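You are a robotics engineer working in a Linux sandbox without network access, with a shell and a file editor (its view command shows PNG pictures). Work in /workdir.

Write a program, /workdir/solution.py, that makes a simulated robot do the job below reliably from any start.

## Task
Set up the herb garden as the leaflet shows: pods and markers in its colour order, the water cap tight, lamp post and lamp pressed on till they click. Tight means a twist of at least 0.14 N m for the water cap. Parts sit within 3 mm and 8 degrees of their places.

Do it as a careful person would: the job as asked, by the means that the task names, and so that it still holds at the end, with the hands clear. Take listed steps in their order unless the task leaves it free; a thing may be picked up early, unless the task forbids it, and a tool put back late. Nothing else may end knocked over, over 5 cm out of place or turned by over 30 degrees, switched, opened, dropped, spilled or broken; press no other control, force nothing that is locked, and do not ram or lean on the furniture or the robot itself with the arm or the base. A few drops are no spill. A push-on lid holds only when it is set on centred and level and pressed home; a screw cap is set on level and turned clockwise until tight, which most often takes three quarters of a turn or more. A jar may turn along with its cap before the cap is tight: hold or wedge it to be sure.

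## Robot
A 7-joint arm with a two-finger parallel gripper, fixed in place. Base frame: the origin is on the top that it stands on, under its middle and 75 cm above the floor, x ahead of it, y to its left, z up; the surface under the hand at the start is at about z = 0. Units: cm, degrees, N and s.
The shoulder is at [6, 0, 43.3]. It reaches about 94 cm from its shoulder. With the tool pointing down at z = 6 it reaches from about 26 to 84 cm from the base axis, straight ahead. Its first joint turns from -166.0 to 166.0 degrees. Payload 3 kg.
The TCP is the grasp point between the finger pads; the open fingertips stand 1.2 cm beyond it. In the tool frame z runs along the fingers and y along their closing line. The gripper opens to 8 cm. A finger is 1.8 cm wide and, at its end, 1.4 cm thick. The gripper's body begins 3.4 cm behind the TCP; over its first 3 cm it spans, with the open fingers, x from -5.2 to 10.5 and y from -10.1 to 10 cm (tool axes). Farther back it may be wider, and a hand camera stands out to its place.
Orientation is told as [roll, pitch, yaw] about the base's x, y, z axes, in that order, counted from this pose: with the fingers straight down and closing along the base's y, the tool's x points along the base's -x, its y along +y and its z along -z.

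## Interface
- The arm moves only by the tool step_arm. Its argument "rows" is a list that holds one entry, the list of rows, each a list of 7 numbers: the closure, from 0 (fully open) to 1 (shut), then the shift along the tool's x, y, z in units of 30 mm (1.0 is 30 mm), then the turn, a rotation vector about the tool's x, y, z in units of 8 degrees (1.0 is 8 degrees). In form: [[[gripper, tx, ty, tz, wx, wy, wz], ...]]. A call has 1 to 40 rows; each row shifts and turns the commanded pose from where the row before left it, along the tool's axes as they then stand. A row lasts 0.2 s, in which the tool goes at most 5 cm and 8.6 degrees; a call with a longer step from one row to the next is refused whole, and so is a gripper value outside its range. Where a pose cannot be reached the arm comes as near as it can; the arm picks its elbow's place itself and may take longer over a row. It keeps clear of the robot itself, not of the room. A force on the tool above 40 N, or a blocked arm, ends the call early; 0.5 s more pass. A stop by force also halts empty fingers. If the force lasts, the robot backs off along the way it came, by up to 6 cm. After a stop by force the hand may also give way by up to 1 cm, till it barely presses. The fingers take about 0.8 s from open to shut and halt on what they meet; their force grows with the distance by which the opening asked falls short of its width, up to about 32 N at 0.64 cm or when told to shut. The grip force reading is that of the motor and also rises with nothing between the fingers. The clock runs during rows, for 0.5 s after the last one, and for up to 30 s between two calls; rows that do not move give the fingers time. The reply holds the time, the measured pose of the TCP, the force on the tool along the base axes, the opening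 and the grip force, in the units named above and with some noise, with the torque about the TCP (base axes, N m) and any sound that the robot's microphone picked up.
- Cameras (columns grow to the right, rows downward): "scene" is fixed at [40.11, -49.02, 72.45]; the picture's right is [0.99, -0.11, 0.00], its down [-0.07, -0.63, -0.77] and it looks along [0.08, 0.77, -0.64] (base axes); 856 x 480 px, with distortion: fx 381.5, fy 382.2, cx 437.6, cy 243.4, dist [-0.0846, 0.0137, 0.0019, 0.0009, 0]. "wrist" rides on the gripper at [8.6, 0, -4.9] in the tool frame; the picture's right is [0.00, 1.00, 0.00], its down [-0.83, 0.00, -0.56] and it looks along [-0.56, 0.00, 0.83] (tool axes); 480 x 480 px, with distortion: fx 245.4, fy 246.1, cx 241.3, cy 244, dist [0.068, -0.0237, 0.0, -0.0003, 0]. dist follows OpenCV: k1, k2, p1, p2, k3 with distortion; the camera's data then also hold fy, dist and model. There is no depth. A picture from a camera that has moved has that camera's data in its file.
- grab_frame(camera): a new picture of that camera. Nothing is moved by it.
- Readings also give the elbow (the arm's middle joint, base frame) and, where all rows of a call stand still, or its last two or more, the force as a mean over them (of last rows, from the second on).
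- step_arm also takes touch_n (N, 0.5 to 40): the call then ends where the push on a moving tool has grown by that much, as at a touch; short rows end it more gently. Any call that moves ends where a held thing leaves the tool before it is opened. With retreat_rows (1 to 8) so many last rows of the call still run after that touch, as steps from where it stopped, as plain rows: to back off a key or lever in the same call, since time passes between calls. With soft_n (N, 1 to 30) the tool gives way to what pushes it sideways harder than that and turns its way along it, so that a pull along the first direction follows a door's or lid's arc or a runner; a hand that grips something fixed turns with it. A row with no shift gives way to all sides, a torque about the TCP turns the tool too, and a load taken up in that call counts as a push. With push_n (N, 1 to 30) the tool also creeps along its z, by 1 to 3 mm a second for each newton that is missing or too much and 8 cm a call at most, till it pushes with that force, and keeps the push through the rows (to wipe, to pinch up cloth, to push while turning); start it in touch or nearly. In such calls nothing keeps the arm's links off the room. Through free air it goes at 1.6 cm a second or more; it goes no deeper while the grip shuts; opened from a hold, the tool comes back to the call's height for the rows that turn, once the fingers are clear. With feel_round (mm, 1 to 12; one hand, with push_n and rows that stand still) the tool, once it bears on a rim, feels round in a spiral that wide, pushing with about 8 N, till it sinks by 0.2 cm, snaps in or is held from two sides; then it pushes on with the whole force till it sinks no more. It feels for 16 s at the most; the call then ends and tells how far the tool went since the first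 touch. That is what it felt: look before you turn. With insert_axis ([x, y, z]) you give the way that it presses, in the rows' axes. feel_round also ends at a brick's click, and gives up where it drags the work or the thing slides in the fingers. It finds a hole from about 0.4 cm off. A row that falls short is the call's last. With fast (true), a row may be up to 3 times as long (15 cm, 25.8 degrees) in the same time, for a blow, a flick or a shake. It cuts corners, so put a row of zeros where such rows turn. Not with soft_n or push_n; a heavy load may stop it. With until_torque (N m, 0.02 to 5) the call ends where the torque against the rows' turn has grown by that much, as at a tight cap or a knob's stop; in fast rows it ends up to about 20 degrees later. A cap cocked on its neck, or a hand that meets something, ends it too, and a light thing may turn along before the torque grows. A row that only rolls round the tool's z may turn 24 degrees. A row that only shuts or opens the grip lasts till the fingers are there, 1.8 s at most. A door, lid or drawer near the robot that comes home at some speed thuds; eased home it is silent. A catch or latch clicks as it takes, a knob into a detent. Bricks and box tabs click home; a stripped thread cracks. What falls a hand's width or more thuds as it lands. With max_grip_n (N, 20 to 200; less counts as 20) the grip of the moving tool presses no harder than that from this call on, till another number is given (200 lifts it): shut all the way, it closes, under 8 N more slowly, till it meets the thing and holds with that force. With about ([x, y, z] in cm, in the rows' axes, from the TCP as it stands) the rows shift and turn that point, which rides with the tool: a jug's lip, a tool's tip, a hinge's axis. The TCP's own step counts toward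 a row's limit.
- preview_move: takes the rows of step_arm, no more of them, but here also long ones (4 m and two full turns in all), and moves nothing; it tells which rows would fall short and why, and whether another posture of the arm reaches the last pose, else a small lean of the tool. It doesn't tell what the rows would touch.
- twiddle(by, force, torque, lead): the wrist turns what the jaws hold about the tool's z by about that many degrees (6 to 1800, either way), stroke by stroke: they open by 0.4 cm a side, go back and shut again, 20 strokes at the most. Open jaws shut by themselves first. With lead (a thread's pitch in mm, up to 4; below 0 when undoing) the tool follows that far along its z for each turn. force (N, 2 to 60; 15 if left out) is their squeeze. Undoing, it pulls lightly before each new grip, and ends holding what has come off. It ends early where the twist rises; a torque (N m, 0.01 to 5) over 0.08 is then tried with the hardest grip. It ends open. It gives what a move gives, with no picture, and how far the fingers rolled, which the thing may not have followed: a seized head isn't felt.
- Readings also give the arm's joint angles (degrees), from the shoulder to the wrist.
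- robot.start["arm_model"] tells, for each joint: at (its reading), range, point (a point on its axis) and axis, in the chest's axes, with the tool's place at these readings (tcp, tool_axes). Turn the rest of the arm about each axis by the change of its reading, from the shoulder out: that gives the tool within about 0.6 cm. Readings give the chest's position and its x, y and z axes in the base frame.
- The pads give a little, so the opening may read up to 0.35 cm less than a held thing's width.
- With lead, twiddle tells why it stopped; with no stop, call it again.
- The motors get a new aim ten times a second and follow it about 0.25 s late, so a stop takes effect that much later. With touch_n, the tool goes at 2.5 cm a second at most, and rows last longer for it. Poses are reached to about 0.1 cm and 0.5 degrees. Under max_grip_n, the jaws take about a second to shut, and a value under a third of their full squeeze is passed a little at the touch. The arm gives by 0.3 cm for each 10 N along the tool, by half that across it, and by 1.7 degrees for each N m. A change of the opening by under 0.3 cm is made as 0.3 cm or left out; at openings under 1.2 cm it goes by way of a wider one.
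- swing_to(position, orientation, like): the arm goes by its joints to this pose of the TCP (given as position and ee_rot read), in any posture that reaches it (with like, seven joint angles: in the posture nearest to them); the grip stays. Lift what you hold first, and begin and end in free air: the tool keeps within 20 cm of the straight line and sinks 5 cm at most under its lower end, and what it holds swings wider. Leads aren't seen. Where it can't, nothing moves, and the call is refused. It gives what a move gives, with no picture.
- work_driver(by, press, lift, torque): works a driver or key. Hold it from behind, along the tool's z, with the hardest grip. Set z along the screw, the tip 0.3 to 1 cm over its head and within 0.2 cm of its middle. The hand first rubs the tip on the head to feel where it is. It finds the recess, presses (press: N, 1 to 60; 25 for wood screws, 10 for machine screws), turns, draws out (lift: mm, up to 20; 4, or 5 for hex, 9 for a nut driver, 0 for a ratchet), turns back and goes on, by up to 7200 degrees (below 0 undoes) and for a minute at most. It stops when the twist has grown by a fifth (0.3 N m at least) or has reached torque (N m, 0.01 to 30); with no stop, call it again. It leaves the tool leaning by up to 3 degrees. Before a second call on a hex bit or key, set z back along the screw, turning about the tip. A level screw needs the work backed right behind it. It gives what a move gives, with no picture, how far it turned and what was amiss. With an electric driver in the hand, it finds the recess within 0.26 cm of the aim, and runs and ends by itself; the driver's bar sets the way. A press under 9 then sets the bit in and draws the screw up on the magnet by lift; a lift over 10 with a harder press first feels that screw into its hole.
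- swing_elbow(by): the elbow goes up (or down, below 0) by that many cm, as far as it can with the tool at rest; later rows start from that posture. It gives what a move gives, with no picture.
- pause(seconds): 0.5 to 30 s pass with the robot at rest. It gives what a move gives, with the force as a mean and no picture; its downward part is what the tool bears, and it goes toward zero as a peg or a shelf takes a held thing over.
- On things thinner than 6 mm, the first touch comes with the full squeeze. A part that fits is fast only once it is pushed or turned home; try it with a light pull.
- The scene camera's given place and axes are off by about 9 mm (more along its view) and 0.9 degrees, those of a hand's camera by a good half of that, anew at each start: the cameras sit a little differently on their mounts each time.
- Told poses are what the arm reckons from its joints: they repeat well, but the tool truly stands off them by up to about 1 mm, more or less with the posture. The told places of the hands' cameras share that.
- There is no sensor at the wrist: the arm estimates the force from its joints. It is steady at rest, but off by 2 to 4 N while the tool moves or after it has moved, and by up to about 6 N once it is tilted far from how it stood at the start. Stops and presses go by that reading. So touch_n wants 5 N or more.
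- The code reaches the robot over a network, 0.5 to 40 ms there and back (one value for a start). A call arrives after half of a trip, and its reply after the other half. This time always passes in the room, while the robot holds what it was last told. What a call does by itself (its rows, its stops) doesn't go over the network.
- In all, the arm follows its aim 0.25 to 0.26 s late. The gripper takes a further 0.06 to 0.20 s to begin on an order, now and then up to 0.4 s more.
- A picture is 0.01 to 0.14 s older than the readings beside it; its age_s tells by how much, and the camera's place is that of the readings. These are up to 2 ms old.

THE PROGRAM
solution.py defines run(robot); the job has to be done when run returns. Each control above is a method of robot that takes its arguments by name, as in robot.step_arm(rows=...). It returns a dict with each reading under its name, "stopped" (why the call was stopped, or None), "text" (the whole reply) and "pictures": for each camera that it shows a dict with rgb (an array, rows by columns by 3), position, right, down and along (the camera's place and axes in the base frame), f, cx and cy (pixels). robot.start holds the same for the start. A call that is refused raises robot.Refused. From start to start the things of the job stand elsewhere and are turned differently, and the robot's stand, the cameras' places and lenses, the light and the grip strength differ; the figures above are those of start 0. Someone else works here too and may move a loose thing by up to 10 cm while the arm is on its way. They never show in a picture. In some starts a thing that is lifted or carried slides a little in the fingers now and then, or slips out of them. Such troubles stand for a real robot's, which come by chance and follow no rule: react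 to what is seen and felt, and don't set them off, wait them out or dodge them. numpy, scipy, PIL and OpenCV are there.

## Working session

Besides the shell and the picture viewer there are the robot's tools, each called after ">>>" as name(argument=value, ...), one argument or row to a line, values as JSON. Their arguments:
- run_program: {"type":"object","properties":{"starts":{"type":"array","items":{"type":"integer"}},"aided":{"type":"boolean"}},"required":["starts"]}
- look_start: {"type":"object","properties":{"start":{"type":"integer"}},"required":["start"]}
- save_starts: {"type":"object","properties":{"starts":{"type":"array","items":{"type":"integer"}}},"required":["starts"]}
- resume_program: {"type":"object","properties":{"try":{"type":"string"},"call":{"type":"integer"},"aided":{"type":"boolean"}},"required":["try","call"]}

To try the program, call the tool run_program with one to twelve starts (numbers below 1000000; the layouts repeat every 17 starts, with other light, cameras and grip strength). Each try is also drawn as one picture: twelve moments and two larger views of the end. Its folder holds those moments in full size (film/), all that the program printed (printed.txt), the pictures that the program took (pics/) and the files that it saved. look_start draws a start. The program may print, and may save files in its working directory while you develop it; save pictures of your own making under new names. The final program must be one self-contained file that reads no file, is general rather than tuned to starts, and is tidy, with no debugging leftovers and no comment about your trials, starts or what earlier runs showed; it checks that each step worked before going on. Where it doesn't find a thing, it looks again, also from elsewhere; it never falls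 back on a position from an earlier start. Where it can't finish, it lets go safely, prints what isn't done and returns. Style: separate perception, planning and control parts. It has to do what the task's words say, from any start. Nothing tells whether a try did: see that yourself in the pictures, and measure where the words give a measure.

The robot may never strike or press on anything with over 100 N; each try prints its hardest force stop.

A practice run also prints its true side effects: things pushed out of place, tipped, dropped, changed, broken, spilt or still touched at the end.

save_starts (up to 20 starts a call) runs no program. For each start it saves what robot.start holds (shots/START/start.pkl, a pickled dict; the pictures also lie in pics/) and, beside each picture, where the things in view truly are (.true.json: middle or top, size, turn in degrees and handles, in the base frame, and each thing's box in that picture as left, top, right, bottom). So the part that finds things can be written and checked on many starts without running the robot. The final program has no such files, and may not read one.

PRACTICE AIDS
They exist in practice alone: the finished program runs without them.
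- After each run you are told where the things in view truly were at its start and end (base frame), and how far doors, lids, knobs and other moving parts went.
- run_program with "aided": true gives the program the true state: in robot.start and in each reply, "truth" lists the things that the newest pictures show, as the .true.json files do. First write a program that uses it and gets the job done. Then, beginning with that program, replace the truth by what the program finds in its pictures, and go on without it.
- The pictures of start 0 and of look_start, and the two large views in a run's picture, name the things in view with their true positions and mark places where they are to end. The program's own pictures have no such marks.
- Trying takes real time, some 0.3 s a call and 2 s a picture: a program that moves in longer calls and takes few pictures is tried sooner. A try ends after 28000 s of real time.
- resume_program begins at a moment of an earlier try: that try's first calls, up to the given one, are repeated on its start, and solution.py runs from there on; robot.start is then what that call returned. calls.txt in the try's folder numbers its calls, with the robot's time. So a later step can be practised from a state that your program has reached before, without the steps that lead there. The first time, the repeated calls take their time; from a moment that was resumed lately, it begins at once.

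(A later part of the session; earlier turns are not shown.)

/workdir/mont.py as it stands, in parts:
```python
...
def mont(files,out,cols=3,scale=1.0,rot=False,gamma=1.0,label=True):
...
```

View /workdir/tmp/b.png

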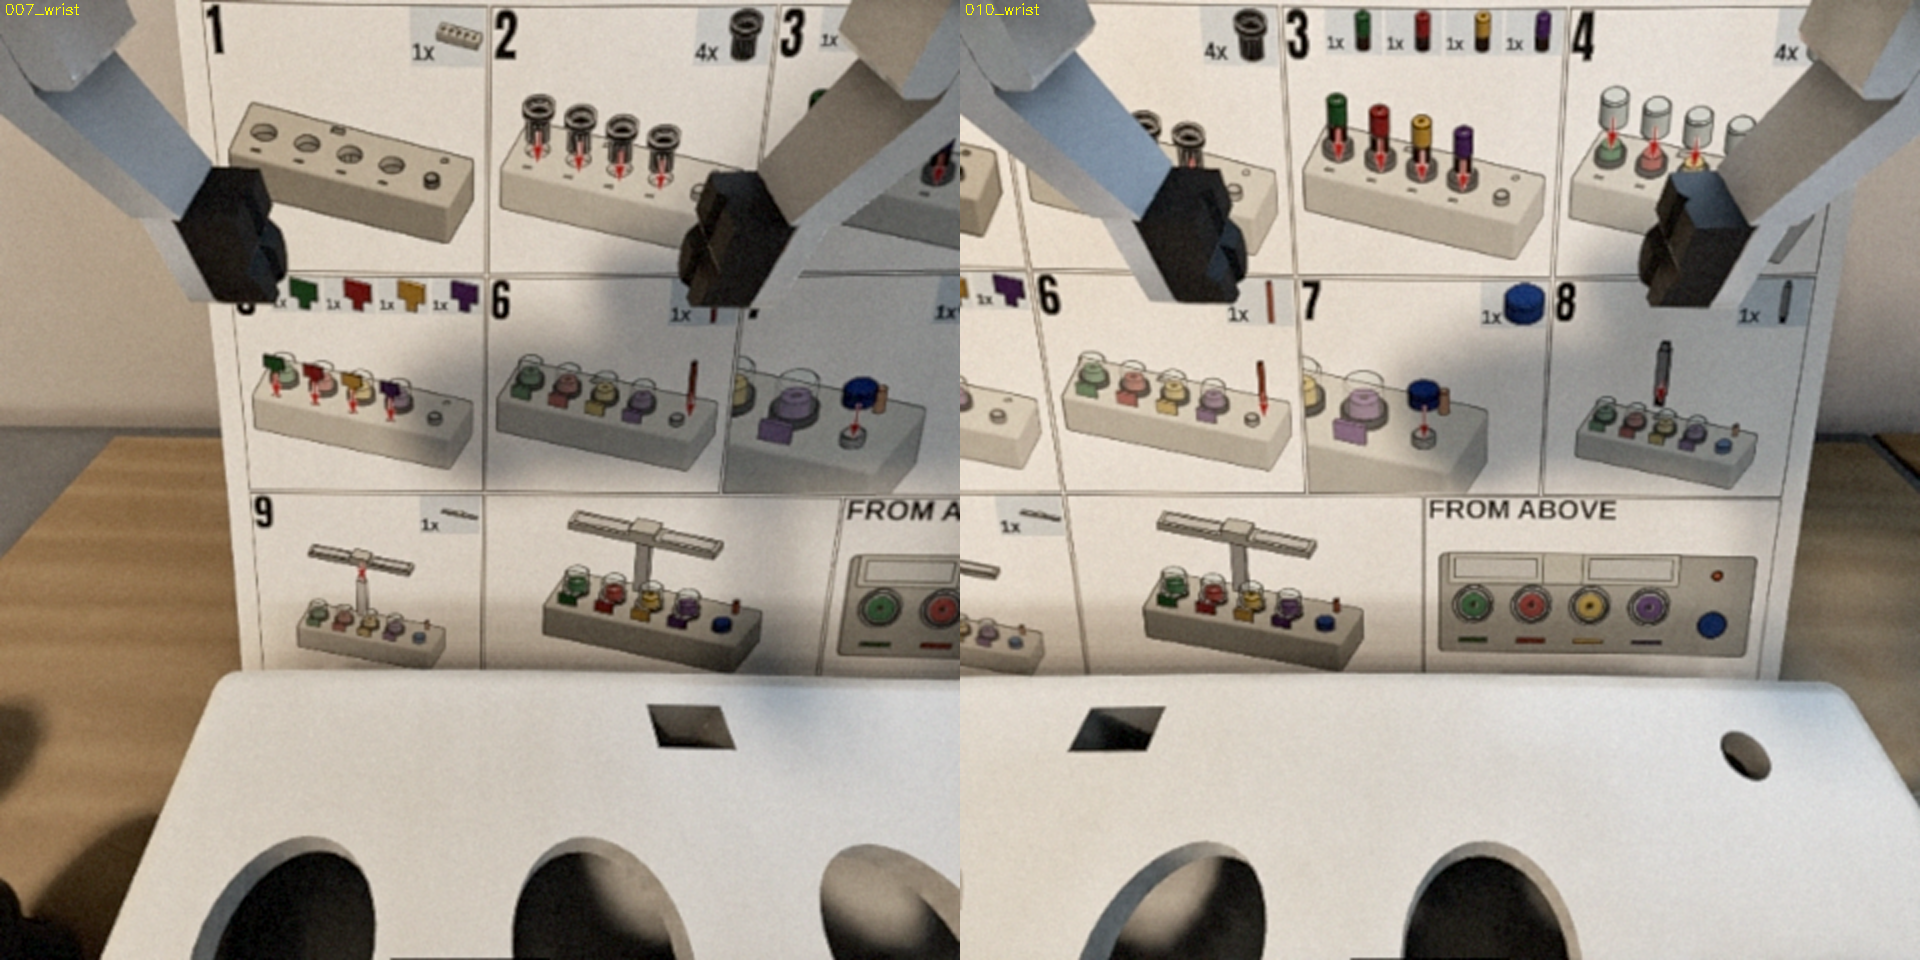

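```bash
cd /workdir; python3 mont.py runs/002_start0 22 25 27 29 31 34 -c 3 -s 1.35 -r -g 0.8 -o tmp/a.png; python3 mont.py runs/002_start0 36 38 -c 2 -s 1.5 -r -g 0.7 -o tmp/b.png
```

```text
(no output)
```

View /workdir/tmp/a.png

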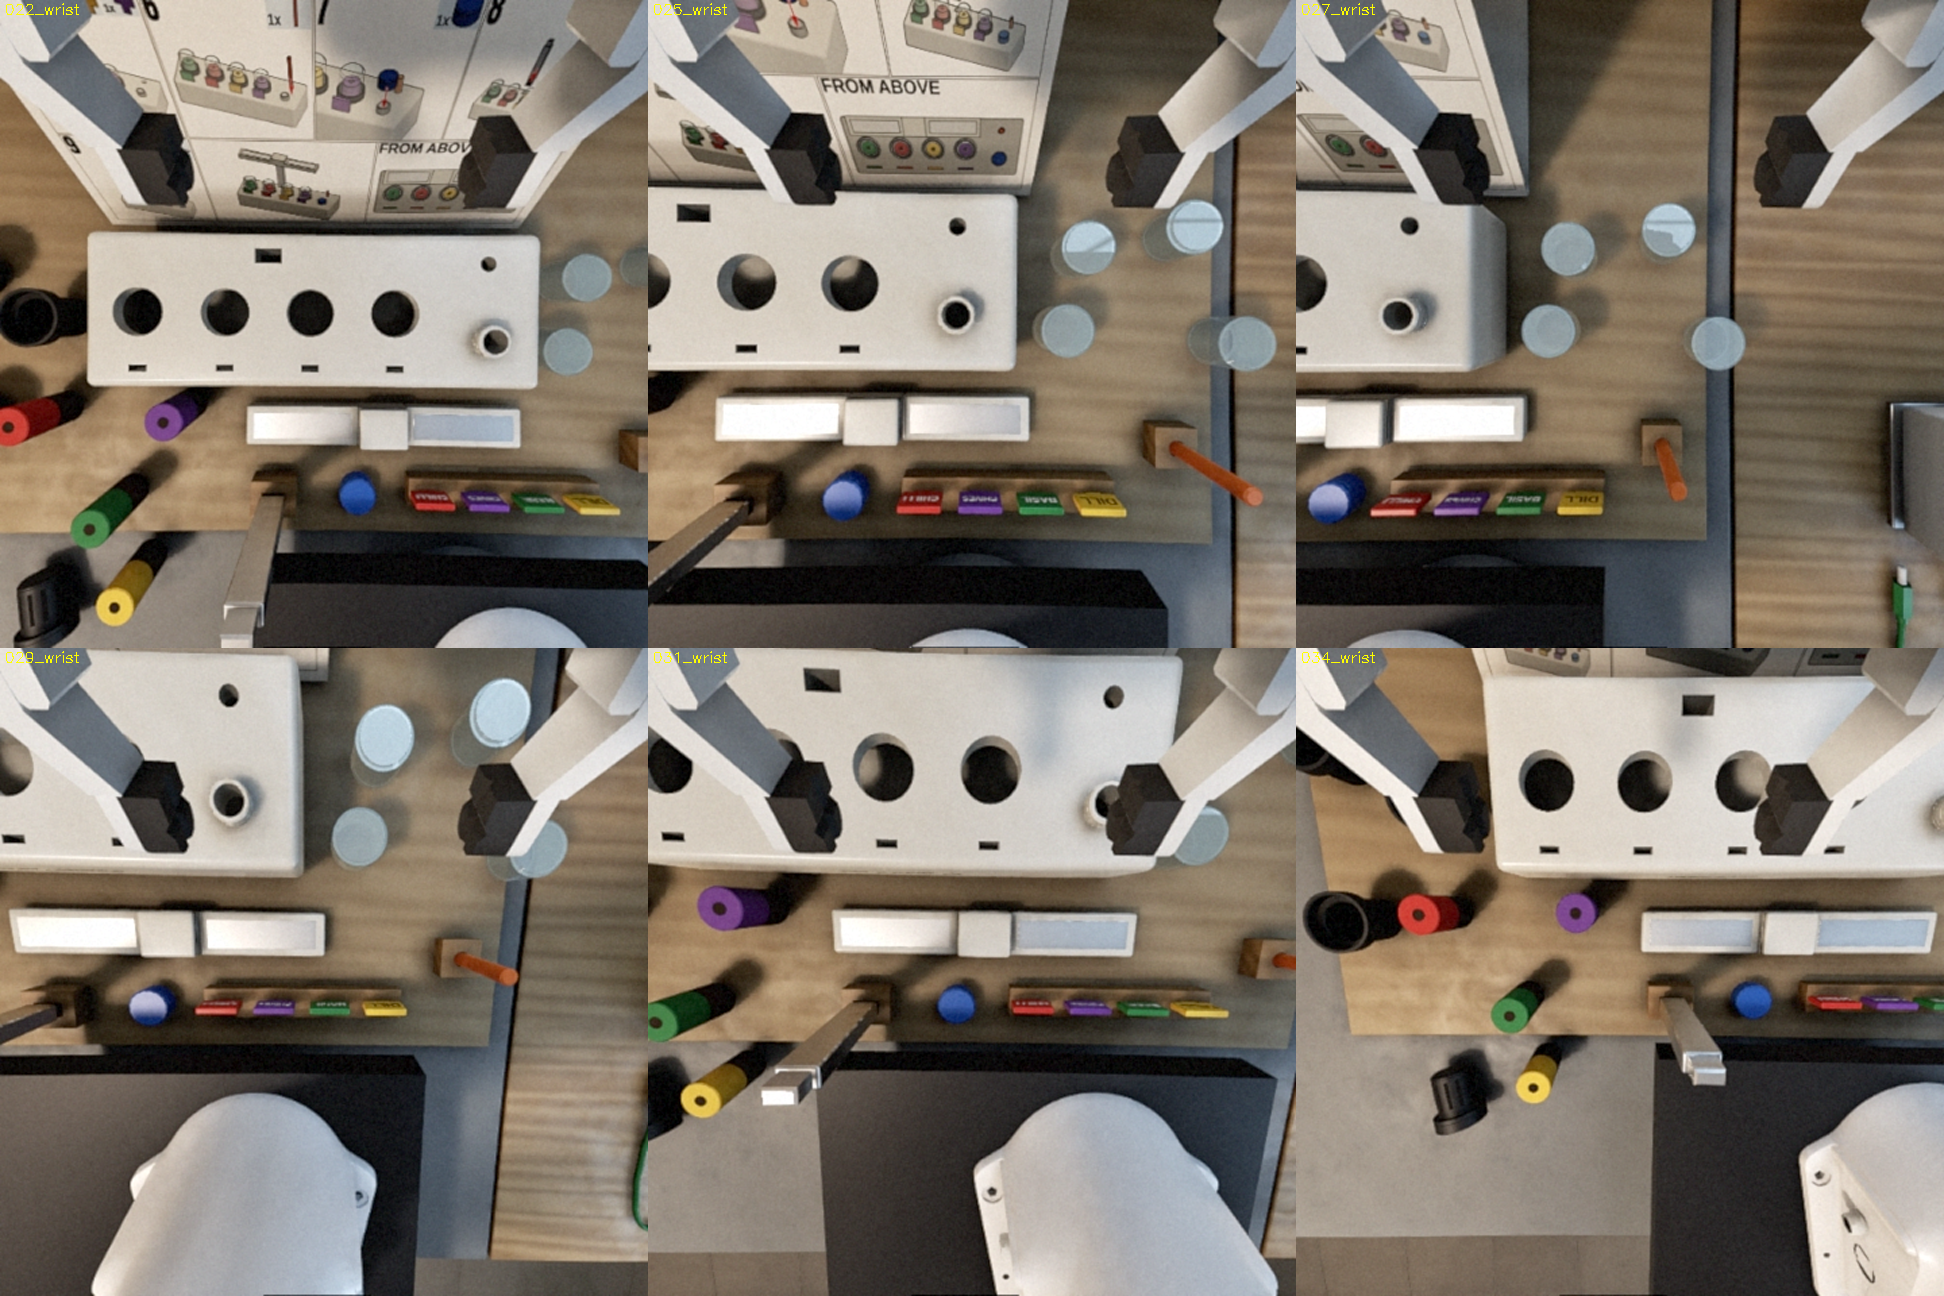

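View /workdir/tmp/b.png

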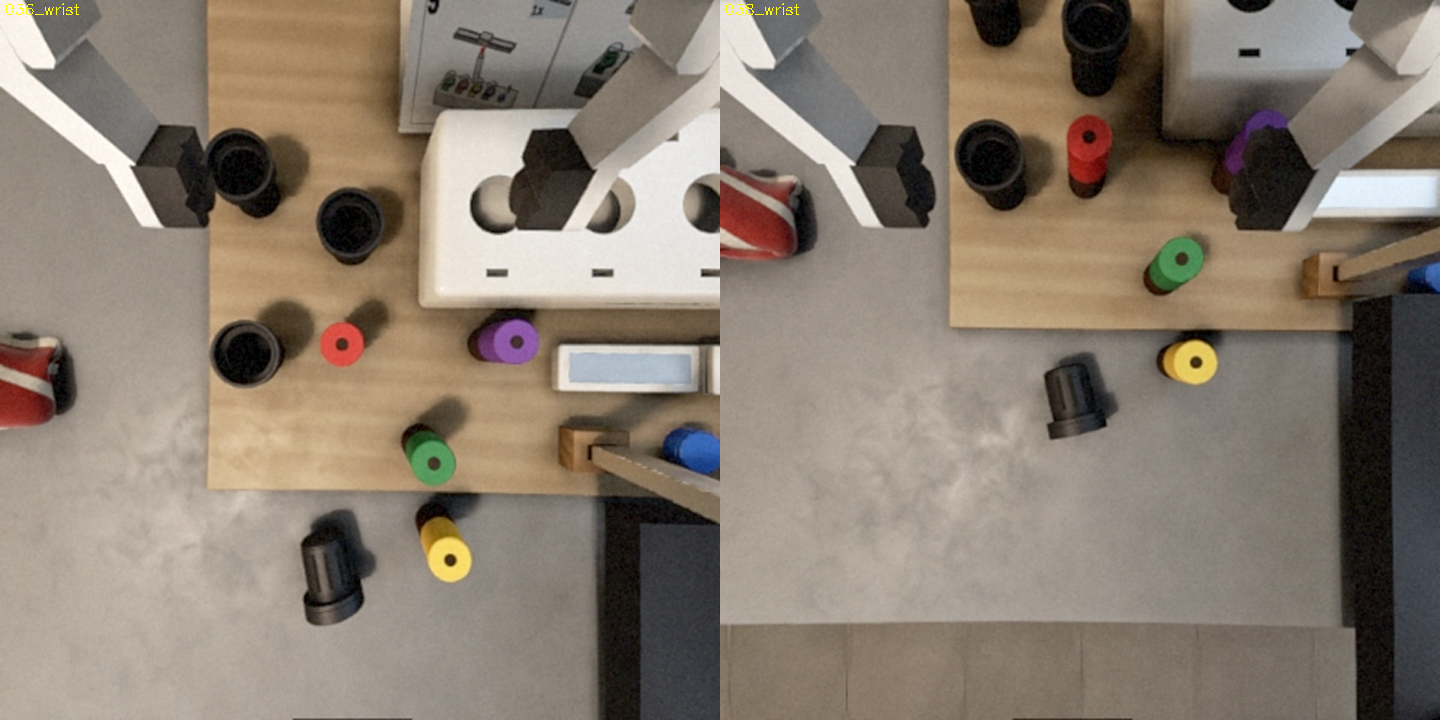

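```bash
cd /workdir
cat > ex_base.py <<'EOF'
import numpy as np, time, pickle
from scipy.spatial.transform import Rotation as Rot
R0=np.diag([-1.,1,-1])
def rot_of(e): return Rot.from_euler('xyz',e,degrees=True).as_matrix()@R0
def eul_of(R): return Rot.from_matrix(R@R0).as_euler('xyz',degrees=True)
def rows_to(p0,Ra,p1,Rb,g,step=3.0,turn=7.5):
    rv=Rot.from_matrix(Ra.T@Rb).as_rotvec()
    n=int(max(1,np.ceil(np.linalg.norm(p1-p0)/step),np.ceil(np.degrees(np.linalg.norm(rv))/turn)))
    rows=[];R=Ra
    for i in range(n):
        d=R.T@(p1-p0)/n
        rows.append([g,*(d/3),*(np.degrees(rv)/n/8)])
        R=R@Rot.from_rotvec(rv/n).as_matrix()
    return [[float(x) for x in r] for r in rows]
class X:
    def __init__(s,robot):
        s.r=robot; s.s=robot.start; s.log=[]; s.g=0.
    def show(s,tag):
        t=s.s
        print(tag,'->',t['position'],t['ee_rot'],t['joint angles'],t['contact_force'],t['finger_gap'],t['gripper_force'],t['stopped'],t['time_s'])
    def go(s,p,e,g=None,**k):
        if g is not None: s.g=g
        R=rot_of(e) if len(np.shape(e))==1 else e
        rows=rows_to(np.array(s.s['position']),rot_of(s.s['ee_rot']),np.array(p,float),R,s.g,k.pop('step',3.0))
        s.s=s.r.step_arm(rows=[rows],**k); s.show(f'GO {np.round(p,2)} {np.round(eul_of(R),1)}')
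    def rows(s,rows,**k):
        s.s=s.r.step_arm(rows=[rows],**k); s.show('ROWS')
    def look(s,cam='wrist'):
        r=s.r.grab_frame(camera=cam)
        s.log.append(dict(state={k:v for k,v in s.s.items() if k not in('truth','pictures')},cam=cam,pic=r['pictures'][cam],truth=r.get('truth')))
    def save(s): pickle.dump(s.log,open('log.pkl','wb'))
EOF
cat > ex2.py <<'EOF'
def run(robot):
    x=X(robot)
    P=[28,38,34]
    x.go(P,[0,0,0])
    for i in range(2): x.rows([[0,0,0,0,0,0,0]]*3)
    x.s=robot.pause(seconds=1); x.show('pause')
    for i in range(3): x.go(P,[0,0,0])
    for i in range(3): x.rows([[0,0.02,0,0,0,0,0]])
    for i in range(2): x.rows([[0,0,0,0.02,0,0,0]])
    x.go([22,32,30],[0,0,0]); x.look('scene')
    for yaw in (45,90,135):
        x.go([22,32,30],[0,0,yaw]); x.look('scene')
    x.go([22,32,30],[0,0,45])
    for yaw in (-45,-90):
        x.go([22,32,30],[0,0,yaw]); x.look('scene')
    x.go([24,32,32],[0,0,0])
    x.go([26,34,34],[0,-50,45]); x.look('scene')
    x.go([26,34,34],[-50,0,-45]); x.look('scene')
    x.go([26,34,34],[0,0,0],g=1)
    x.rows([[1,0,0,0,0,0,0]]); x.look('wrist')
    x.go([26,34,34],[0,-50,45]); x.look('scene')
    x.go([26,34,34],[50,0,135]); x.look('scene')
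    x.go([26,34,34],[0,0,45],g=0)
    x.go([38,15,30],[0,30,0])
    for p,e in (([42,15,26],[0,30,0]),([38,15,26],[0,25,70]),([38,15,26],[0,25,-70]),([36,24,22],[0,10,0]),([38,6,22],[0,10,0]),([38,6,22],[0,20,-90]),([38,24,22],[0,20,90]),([44,15,28],[0,50,0])):
        x.go(p,e); x.look()
    x.save()
EOF
cat ex_base.py ex2.py > solution.py; cat shots/2/pics/000_scene.json
```

```text
{"position": [39.29, 49.29, 55.69], "right": [-0.7067, 0.7075, 0.0], "down": [0.5961, 0.5955, -0.5386], "along": [-0.381, -0.3806, -0.8426], "f": 357.0, "cx": 437.6, "cy": 243.4, "fy": 357.7, "dist": [-0.0846, 0.0137, 0.0019, 0.0009, 0], "model": "radial", "age_s": 0.041}
```

>>> run_program(
  starts=[2],
  aided=true,
)

```text
start 2: the program ran to its end; ended at 75 s after 55 calls; force stops 0; side effects: none; picture: runs/003_start2/film.png
truly, at the start (base frame, cm): net pot middle [13.9, 36.0, 4.1], turned -49.0 degrees; seed pod middle [22.4, 42.9, 4.6], turned 9.0 degrees; pod dome middle [28.0, -11.1, 3.4], turned -57.0 degrees; herb marker middle [18.0, -5.8, 3.4], turned -90.0 degrees; net pot middle [31.0, 41.0, 4.1], turned -90.0 degrees; seed pod middle [21.7, 26.7, 4.6], turned -126.0 degrees; pod dome middle [28.6, -18.4, 3.4], turned 167.0 degrees; herb marker middle [18.0, 4.2, 3.4], turned -90.0 degrees; net pot middle [26.2, 49.6, 4.1], turned 53.0 degrees; seed pod middle [13.7, 46.0, 4.6], turned -117.0 degrees; pod dome middle [39.5, -9.6, 3.4], turned -90.0 degrees; herb marker middle [18.0, -10.8, 3.4], turned -90.0 degrees; net pot middle [41.1, 47.1, 4.1], turned 148.0 degrees; seed pod middle [23.9, 34.9, 4.6], turned -123.0 degrees; pod dome middle [46.9, -18.1, 3.4], turned -28.0 degrees; herb marker middle [18.0, -0.8, 3.4], turned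 -90.0 degrees
truly, at the end (base frame, cm): net pot middle [13.9, 36.0, 4.1], turned -49.0 degrees; seed pod middle [22.4, 42.9, 4.6], turned 9.0 degrees; net pot middle [31.0, 41.0, 4.1], turned -90.0 degrees; seed pod middle [21.7, 26.7, 4.6], turned -126.0 degrees; herb marker middle [18.0, 4.2, 3.4], turned -90.0 degrees; net pot middle [26.2, 49.6, 4.1], turned 53.0 degrees; seed pod middle [13.7, 46.0, 4.6], turned -117.0 degrees; net pot middle [41.1, 47.1, 4.1], turned 148.0 degrees; seed pod middle [23.9, 34.9, 4.6], turned -123.0 degrees; water cap middle [17.5, 11.2, 2.2], turned -90.0 degrees; lamp post middle [17.5, 19.7, 9.6], turned -90.0 degrees; lamp bar middle [24.5, 8.7, 2.6], turned -90.0 degrees; herb trough middle [36.2, 15.7, 5.7], turned -90.0 degrees; leaflet middle [54.7, 15.7, 14.5], turned -90.0 degrees; herb garden board middle [39.0, 15.7, 1.8], turned -90.0 degrees
2, 0.6] 7.99 0.1 None 29.1
GO [26 34 34] [  0. -50.  45.] -> [26.0, 34.0, 33.99] [-0.4, -50.3, 45.6] [99.6, -36.1, -49.0, 166.9, -122.8, 30.3, 112.0] [-1.5, -0.9, 1.4] 7.99 0.1 None 33.9
GO [26 34 34] [-50.   0. -45.] -> [25.97, 34.02, 34.04] [-49.8, -0.1, -45.1] [104.9, 18.8, -52.7, 117.9, 16.5, 101.8, 87.6] [2.3, -1.6, 1.0] 7.99 0.1 None 37.9
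GO [26 34 34] [0. 0. 0.] -> [26.0, 33.97, 34.07] [-0.4, 0.1, -0.1] [106.3, -27.1, -48.0, 152.2, -26.2, 50.3, 79.4] [0.0, -0.9, -0.5] 0.0 20.8 None 40.3
ROWS -> [25.99, 33.97, 34.06] [-0.5, 0.2, -0.2] [106.3, -27.1, -47.9, 152.2, -26.1, 50.3, 79.5] [-0.1, -0.8, -0.6] 0.0 20.8 None 41.1
GO [26 34 34] [  0. -50.  45.] -> [26.05, 34.01, 34.02] [0.1, -50.3, 45.0] [92.0, -31.2, -40.7, 165.6, -124.6, 24.9, 118.1] [-0.5, -1.2, 0.1] 0.0 20.8 None 43.5
GO [26 34 34] [ 50.   0. 135.] -> [26.02, 33.96, 33.97] [50.3, -0.4, 134.9] [163.0, -52.9, -96.7, 117.0, -22.2, 105.0, -45.4] [2.0, -1.7, 0.5] 0.0 21.2 None 47.9
GO [26 34 34] [ 0.  0. 45.] -> [26.0, 34.03, 33.95] [-0.5, -0.3, 45.0] [112.2, -30.4, -53.7, 152.1, -32.1, 51.6, 38.9] [0.1, 0.1, 1.5] 7.99 0.0 None 51.3
GO [38 15 30] [ 0. 30.  0.] -> [38.14, 15.05, 29.9] [0.2, 30.3, 0.4] [102.5, -29.8, -82.1, 142.5, -16.1, 71.8, 37.8] [0.1, 1.3, 2.3] 7.99 0.2 None 53.5
GO [42 15 26] [ 0. 30.  0.] -> [41.98, 15.0, 26.03] [0.1, 30.0, 0.0] [119.4, -29.5, -100.9, 136.9, -18.2, 68.0, 35.9] [1.4, 1.0, 2.4] 7.99 0.1 None 54.4
GO [38 15 26] [ 0. 25. 70.] -> [37.98, 15.09, 25.99] [-0.2, 24.9, 70.2] [113.8, -30.9, -83.3, 147.7, -46.9, 71.0, -2.9] [2.0, -0.9, 1.0] 7.99 0.0 None 57.0
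GO [38 15 26] [  0.  25. -70.] -> [38.04, 15.02, 25.96] [-0.1, 25.0, -70.4] [78.9, -28.8, -70.3, 164.0, -4.3, 30.2, 86.1] [-0.5, 0.9, 1.3] 7.99 0.0 None 61.4
GO [36 24 22] [ 0. 10.  0.] -> [35.94, 24.01, 22.03] [0.0, 10.0, 0.1] [127.3, -15.7, -95.1, 153.4, -18.0, 35.1, 48.7] [1.6, 0.3, 1.0] 7.99 0.0 None 64.0
GO [38  6 22] [ 0. 10.  0.] -> [38.01, 5.96, 22.0] [0.2, 10.1, 0.1] [80.1, -24.3, -79.3, 161.1, -36.6, 40.8, 35.5] [1.2, 1.5, 0.3] 7.99 0.1 None 66.0
GO [38  6 22] [  0.  20. -90.] -> [37.96, 6.0, 21.98] [0.3, 19.9, -90.1] [66.8, -23.2, -73.5, 170.7, -7.8, 17.9, 92.5] [-1.6, 0.7, 2.9] 7.99 0.0 None 69.2
GO [38 24 22] [ 0. 20. 90.] -> [37.98, 19.88, 21.9] [0.2, 20.2, 130.9] [72.6, 24.7, -28.2, 128.2, 163.8, -33.0, 109.4] [1.1, -0.8, 0.1] 7.99 0.0 None 74.6
GO [44 15 28] [ 0. 50.  0.] -> [37.98, 19.72, 21.92] [-0.4, 20.1, 130.3] [72.9, 24.4, -28.6, 128.7, 163.7, -32.5, 110.1] [1.1, -0.6, -0.4] 7.99 0.0 None 75.4
```

```bash
cd /workdir; head -20 runs/003_start2/printed.txt; ls runs/003_start2/pics | grep png | tr '\n' ' '; python3 - <<'EOF'
import pickle
L=pickle.load(open('runs/003_start2/log.pkl','rb'))
seen={}
for l in L:
    for t in l['truth']:
        if t['name'] not in('net pot','seed pod','pod dome','herb marker'): seen[t['name']]=t
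for t in seen.values(): print(t)
print(L[-1]['state']['text'])
EOF
python3 - <<'EOF'
import glob,sys
sys.path.insert(0,'/workdir')
from mont import mont
import cv2
fs=sorted(glob.glob('/workdir/runs/003_start2/pics/*scene.png'))[1:]
mont([cv2.imread(f)[:400,150:750] for f in fs[:9]],'/workdir/tmp/a.png',3,1.0,gamma=0.8)
EOF
```

```text
GO [28 38 34] [0. 0. 0.] -> [28.04, 37.94, 33.97] [0.2, 0.1, 0.0] [65.0, -11.1, -5.2, 145.9, -1.2, 45.1, 60.7] [0.6, 1.0, 0.4] 7.99 0.0 None 1.4
ROWS -> [28.03, 37.97, 33.99] [0.0, 0.0, -0.1] [64.9, -11.1, -5.1, 145.8, -1.3, 45.2, 60.9] [0.7, 1.1, 0.4] 7.99 0.0 None 2.5
ROWS -> [28.03, 37.97, 33.99] [0.0, 0.0, -0.1] [64.9, -11.1, -5.1, 145.8, -1.3, 45.2, 60.9] [0.8, 1.1, 0.4] 7.99 0.1 None 3.7
pause -> [28.03, 37.97, 33.99] [0.0, 0.0, -0.1] [64.9, -11.1, -5.1, 145.8, -1.3, 45.2, 60.9] [0.7, 1.1, 0.4] 7.99 0.1 None 5.2
GO [28 38 34] [0. 0. 0.] -> [28.03, 37.97, 33.99] [0.0, 0.0, -0.1] [64.9, -11.1, -5.1, 145.8, -1.3, 45.2, 60.9] [0.7, 1.1, 0.4] 7.99 0.0 None 6.0
GO [28 38 34] [0. 0. 0.] -> [27.95, 38.05, 33.99] [0.0, 0.0, 0.0] [65.0, -11.0, -5.0, 145.8, -1.3, 45.2, 61.0] [1.3, 0.9, 0.7] 7.99 0.1 None 6.7
GO [28 38 34] [0. 0. 0.] -> [28.04, 38.0, 33.97] [0.0, 0.0, 0.0] [64.9, -11.1, -5.1, 145.9, -1.3, 45.2, 60.9] [0.9, 1.1, 0.5] 7.99 0.1 None 7.5
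ROWS -> [28.04, 38.0, 33.97] [0.0, 0.0, 0.0] [64.9, -11.1, -5.1, 145.9, -1.3, 45.2, 60.9] [0.9, 1.2, 0.5] 7.99 0.1 None 8.2
ROWS -> [27.89, 37.98, 33.98] [0.0, 0.0, 0.0] [65.0, -11.2, -5.0, 146.0, -1.3, 45.1, 61.1] [0.9, 0.8, 0.7] 7.99 0.0 None 9.0
ROWS -> [27.89, 37.98, 33.98] [0.0, 0.0, 0.0] [65.0, -11.2, -5.0, 146.0, -1.3, 45.2, 61.1] [0.9, 0.8, 0.7] 7.99 0.1 None 9.7
ROWS -> [27.89, 37.98, 33.98] [0.0, 0.0, 0.0] [65.0, -11.2, -5.0, 146.0, -1.3, 45.2, 61.1] [0.8, 0.9, 0.6] 7.99 0.1 None 10.4
ROWS -> [27.9, 37.99, 33.84] [0.0, 0.0, 0.0] [65.0, -11.1, -5.0, 146.0, -1.3, 45.0, 61.0] [1.1, 0.7, 1.0] 7.99 0.0 None 11.2
GO [22 32 30] [0. 0. 0.] -> [21.95, 31.98, 30.05] [0.2, -0.1, -0.1] [65.3, -20.6, -2.0, 162.3, -1.2, 38.1, 64.4] [0.7, 1.3, 1.3] 7.99 0.2 None 12.6
GO [22 32 30] [ 0.  0. 45.] -> [22.03, 32.02, 30.03] [0.1, 0.1, 45.3] [73.4, -20.5, -11.1, 162.0, -6.0, 38.4, 22.4] [0.3, 0.0, 2.4] 7.99 0.1 None 14.6
GO [22 32 30] [ 0.  0. 90.] -> [22.0, 31.95, 29.94] [0.1, 0.1, 90.2] [81.3, -21.3, -19.8, 162.0, -11.2, 38.9, -18.7] [0.6, 1.1, 0.4] 7.99 0.1 None 16.4
GO [22 32 30] [  0.   0. 135.] -> [22.0, 32.07, 29.98] [0.2, 0.1, 134.9] [87.4, -22.1, -26.5, 161.6, -15.3, 39.5, -60.3] [0.7, -0.3, 1.8] 7.99 0.0 None 18.2
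GO [22 32 30] [ 0.  0. 45.] -> [22.03, 31.98, 30.01] [-0.1, -0.1, 44.8] [73.8, -20.7, -11.5, 162.1, -6.7, 38.3, 23.5] [-0.1, 0.0, 0.6] 7.99 0.1 None 21.3
GO [22 32 30] [  0.   0. -45.] -> [22.04, 31.96, 29.97] [0.2, 0.0, -45.1] [58.9, -20.4, 5.0, 162.3, 2.7, 37.9, 106.5] [0.9, 0.4, 1.3] 7.99 0.0 None 24.2
GO [22 32 30] [  0.   0. -90.] -> [22.01, 32.01, 30.04] [-0.2, 0.1, -89.1] [5.5, -39.4, 63.6, 158.9, 46.6, 51.9, 118.7] [0.4, 0.1, 0.2] 7.99 0.0 None 26.1
GO [24 32 32] [0. 0. 0.] -> [23.94, 31.99, 31.95] [0.0, 0.1, 0.1] [16.2, -30.1, 47.9, 158.1, 30.4, 47.5, 38.2] [-1.0, 0.2, 0.6] 7.99 0.1 None 29.1
000_scene.png 000_wrist.png 016_scene.png 018_scene.png 020_scene.png 022_scene.png 026_scene.png 028_scene.png 032_scene.png 034_scene.png 037_wrist.png 040_scene.png 042_scene.png 047_wrist.png 049_wrist.png 052_wrist.png 054_wrist.png 056_wrist.png 059_wrist.png 062_wrist.png 064_wrist.png {'name': 'float gauge', 'centre': [22.5, -17.8, 6.2], 'size': [1.2, 1.2, 10.0], 'yaw': -90.0, 'tilt': 0, 'foot_top_z': [1.2, 11.2]}
{'name': 'water cap', 'centre': [17.5, 11.2, 2.2], 'size': [3.6, 3.6, 1.9], 'yaw': -90.0, 'tilt': 0, 'foot_top_z': [1.2, 3.1]}
{'name': 'lamp post', 'centre': [17.5, 19.7, 9.6], 'size': [2.5, 1.5, 16.8], 'yaw': -90.0, 'tilt': 0, 'foot_top_z': [1.2, 18.0]}
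{'name': 'lamp bar', 'centre': [24.5, 8.7, 2.6], 'size': [28.0, 4.0, 2.7], 'yaw': -90.0, 'tilt': 0, 'foot_top_z': [1.2, 3.9]}
{'name': 'herb trough', 'centre': [36.2, 15.7, 5.7], 'size': [38.0, 13.0, 8.9], 'yaw': -90.0, 'tilt': 0, 'foot_top_z': [1.2, 10.1]}
{'name': 'herb garden board', 'centre': [39.0, 15.7, 1.8], 'size': [76.0, 52.0, 3.6], 'yaw': -90.0, 'tilt': 0, 'foot_top_z': [0.0, 3.6]}
{'name': 'leaflet', 'centre': [54.7, 15.7, 14.5], 'size': [42.0, 19.3, 26.5], 'yaw': -90.0, 'tilt': 0, 'foot_top_z': [1.2, 27.7]}
time_s: 75.4
position: [37.98, 19.72, 21.92]
ee_rot: [-0.4, 20.1, 130.3]
contact_force: [1.1, -0.6, -0.4]
moment: [0.07, 0.06, 0.13]
finger_gap: 7.99
gripper_force: 0.0
joint angles: [72.9, 24.4, -28.6, 128.7, 163.7, -32.5, 110.1]
elbow: [15.5, 17.6, 69.11]
out of reach, approached as far as the arm can: row 1 (row 1: joint 5, 6 at its end (1 is at the shoulder); short by 0.5 cm and 7.0 degrees)
joints allow a turn about the tool's z of: [0.0, -320.0]
chest position: [-0.0, -0.01, 43.31]
chest axes: [[1.0, 0.0, 0.0], [0.0, 1.0, 0.0], [0.0, 0.0, 1.0]]
```

View /workdir/tmp/a.png

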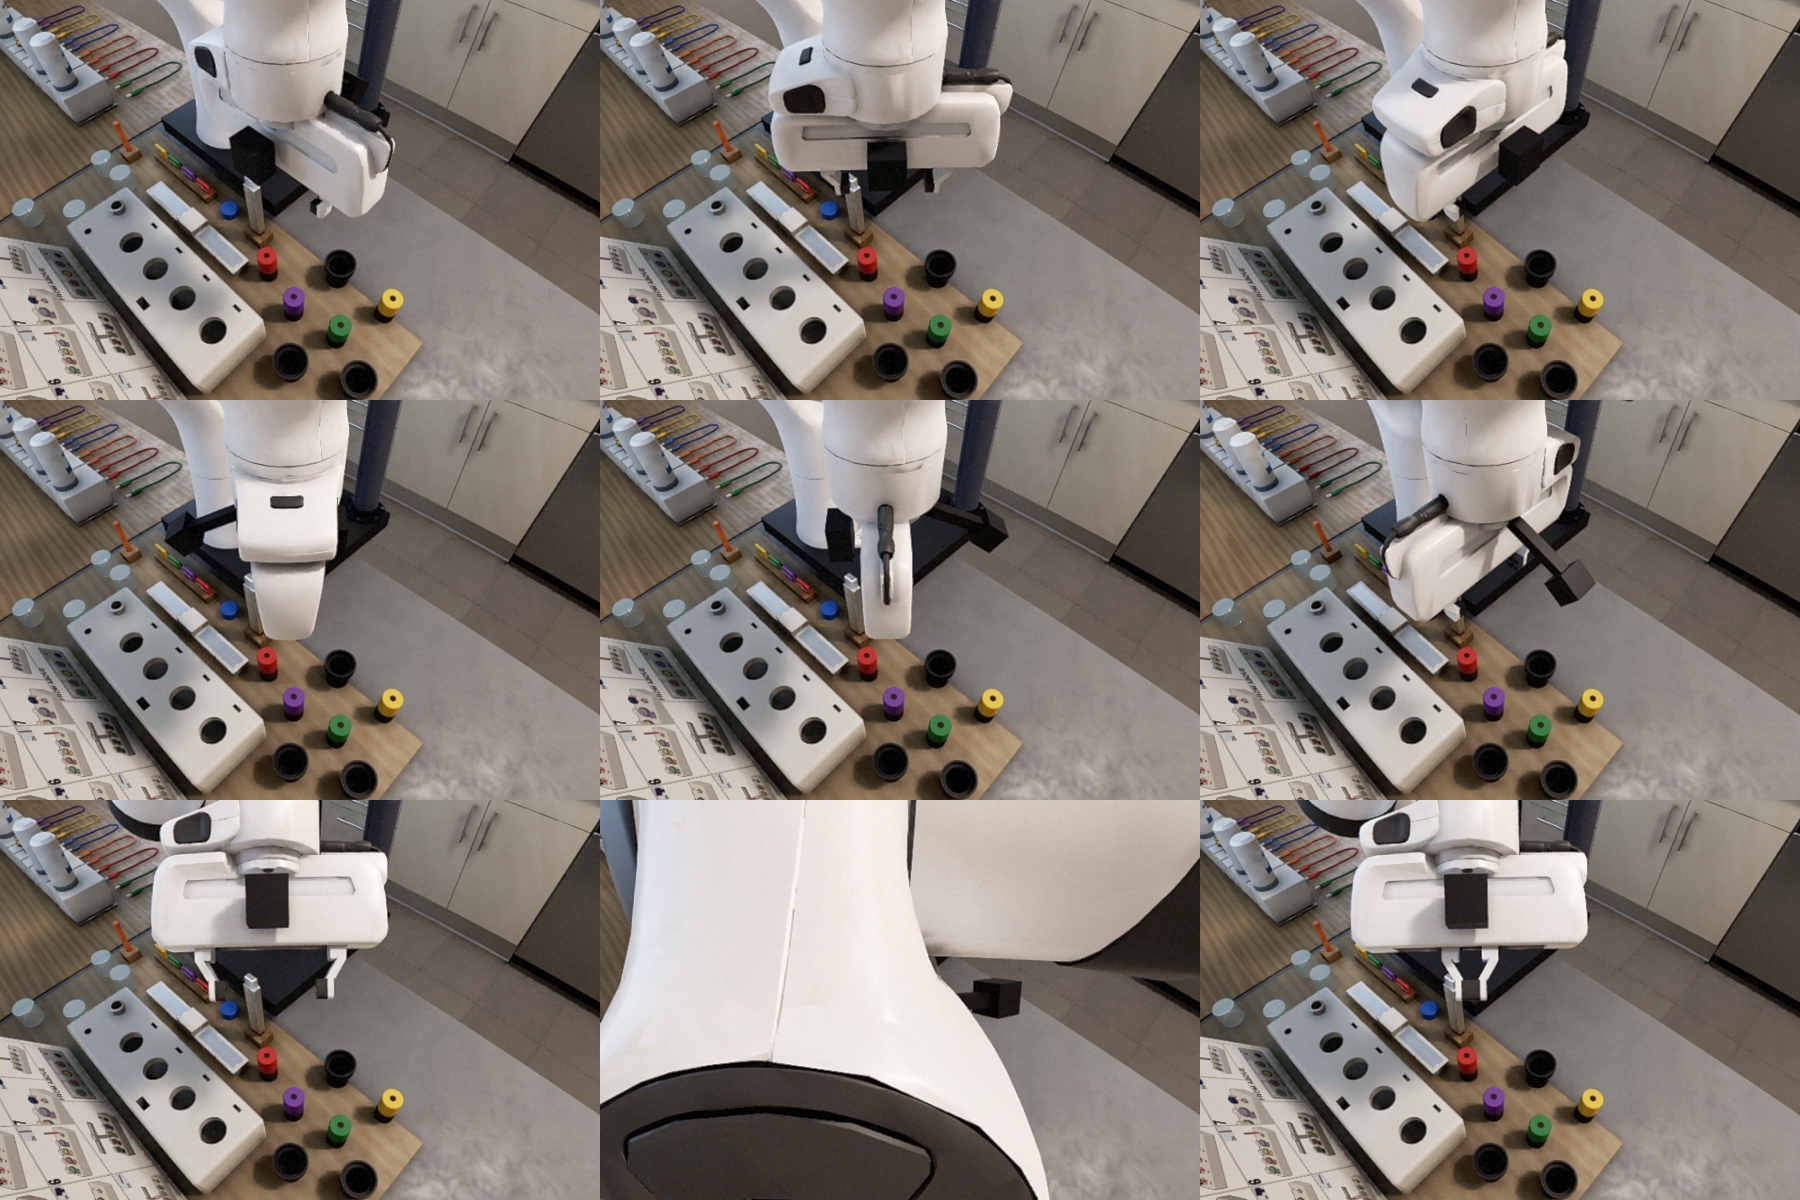

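```bash
cd /workdir; cat > olib.py <<'EOF'
import numpy as np, cv2, pickle, json, glob
from scipy.spatial.transform import Rotation as Rot
from scipy.optimize import least_squares
R0=np.diag([-1.,1,-1])
def rot_of(e): return Rot.from_euler('xyz',e,degrees=True).as_matrix()@R0
class Cam:
    def __init__(s,pic,d=None):
        s.rgb=pic.get('rgb'); s.pic=pic
        R=np.array([pic['right'],pic['down'],pic['along']],float).T
        u,_,vt=np.linalg.svd(R); s.R0=u@vt; s.p0=np.array(pic['position'],float)
        s.K=np.array([[pic['f'],0,pic['cx']],[0,pic['fy'],pic['cy']],[0,0,1.]]); s.D=np.array(pic['dist'],float)
        s.set(np.zeros(6) if d is None else d)
    def set(s,d):
        s.R=s.R0@Rot.from_rotvec(d[3:6]).as_matrix(); s.p=s.p0+s.R0@d[:3]
    def proj(s,P):
        c=(np.atleast_2d(P)-s.p)@s.R; x=c[:,0]/c[:,2]; y=c[:,1]/c[:,2]; r=x*x+y*y
        k1,k2,p1,p2,k3=s.D; f=1+k1*r+k2*r*r+k3*r**3
        return np.c_[s.K[0,0]*(x*f+2*p1*x*y+p2*(r+2*x*x))+s.K[0,2], s.K[1,1]*(y*f+p1*(r+2*y*y)+2*p2*x*y)+s.K[1,2]]
    def ray(s,uv):
        n=cv2.undistortPoints(np.array(uv,float).reshape(-1,1,2),s.K,s.D).reshape(-1,2)
        return np.c_[n,np.ones(len(n))]@s.R.T
    def onz(s,uv,z):
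        r=s.ray(uv); return s.p+r*((z-s.p[2])/r[:,2])[:,None]
    def plane(s,o,ex,ey,nx,ny):
        g=np.mgrid[0:ny,0:nx]; P=np.array(o)+g[1].reshape(-1,1)*np.array(ex)+g[0].reshape(-1,1)*np.array(ey)
        uv=s.proj(P).reshape(ny,nx,2).astype(np.float32)
        return cv2.remap(s.rgb,uv[...,0],uv[...,1],cv2.INTER_CUBIC)
def load_pic(f):
    p=json.load(open(f[:-4]+'.json')); p['rgb']=cv2.imread(f)[...,::-1].copy(); return p
def grid_img(cam,c,ex,ey,w,h,ppc=40,gamma=0.8,lab=(0,0)):
    """picture warped on the plane through c; ex right, ey down; 1 cm ticks"""
    ex=np.array(ex,float); ey=np.array(ey,float)
    im=cam.plane(np.array(c)-ex*w/2-ey*h/2,ex/ppc,ey/ppc,int(w*ppc),int(h*ppc))
    im=(255*(im/255.)**gamma).astype(np.uint8)[...,::-1].copy()
    ov=im.copy()
    a=np.dot(c,ex); b=np.dot(c,ey)
    for i in range(int(np.ceil(a-w/2)),int(a+w/2)+1):
        u=int(round((i-a+w/2)*ppc)); cv2.line(ov,(u,0),(u,im.shape[0]),(255,255,0),1); cv2.putText(im,str(int(i*np.sign(ex.sum()))),(u+1,10),0,0.35,(0,255,255),1)
    for i in range(int(np.ceil(b-h/2)),int(b+h/2)+1):
        u=int(round((i-b+h/2)*ppc)); cv2.line(ov,(0,u),(im.shape[1],u),(255,255,0),1); cv2.putText(im,str(int(i*np.sign(ey.sum()))),(1,u-1),0,0.35,(0,255,255),1)
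    return cv2.addWeighted(im,0.8,ov,0.2,0)
EOF
python3 - <<'EOF'
from olib import *
from mont import mont
L=pickle.load(open('runs/003_start2/log.pkl','rb'))
def toolcam(l):
    c=Cam(l['pic']); R=rot_of(l['state']['ee_rot']); p=np.array(l['state']['position'])
    c.R=R.T@c.R; c.p=R.T@(c.p-p); return c
for i,l in enumerate(L[:11]): print(i,l['cam'],toolcam(l).p.round(1))
ims=[grid_img(toolcam(L[6]),[0,0,-7],[0,1,0],[0,0,1],24,20,36,0.6),
     grid_img(toolcam(L[9]),[0,0,-7],[0,1,0],[0,0,1],24,20,36,0.6),
     grid_img(toolcam(L[4]),[3,0,-7],[1,0,0],[0,0,1],24,20,36,0.5),
     grid_img(toolcam(L[10]),[3,0,-7],[1,0,0],[0,0,1],24,20,36,0.5)]
mont(ims,'tmp/a.png',2)
EOF
```

```text
0 scene [-17.4  17.4 -25.5]
1 scene [-24.4  -0.1 -25.7]
2 scene [-17.2 -17.3 -25.8]
3 scene [  0.1 -24.3 -25.8]
4 scene [  0.1  24.5 -25.6]
5 scene [ 17.1  17.5 -25.7]
6 scene [-29.6   1.2   1.7]
7 scene [  1.4  -3.5 -29.4]
8 wrist [ 8.6  0.1 -4.9]
9 scene [-29.6   1.4   1.7]
10 scene [ -1.6   3.8 -29.4]
```

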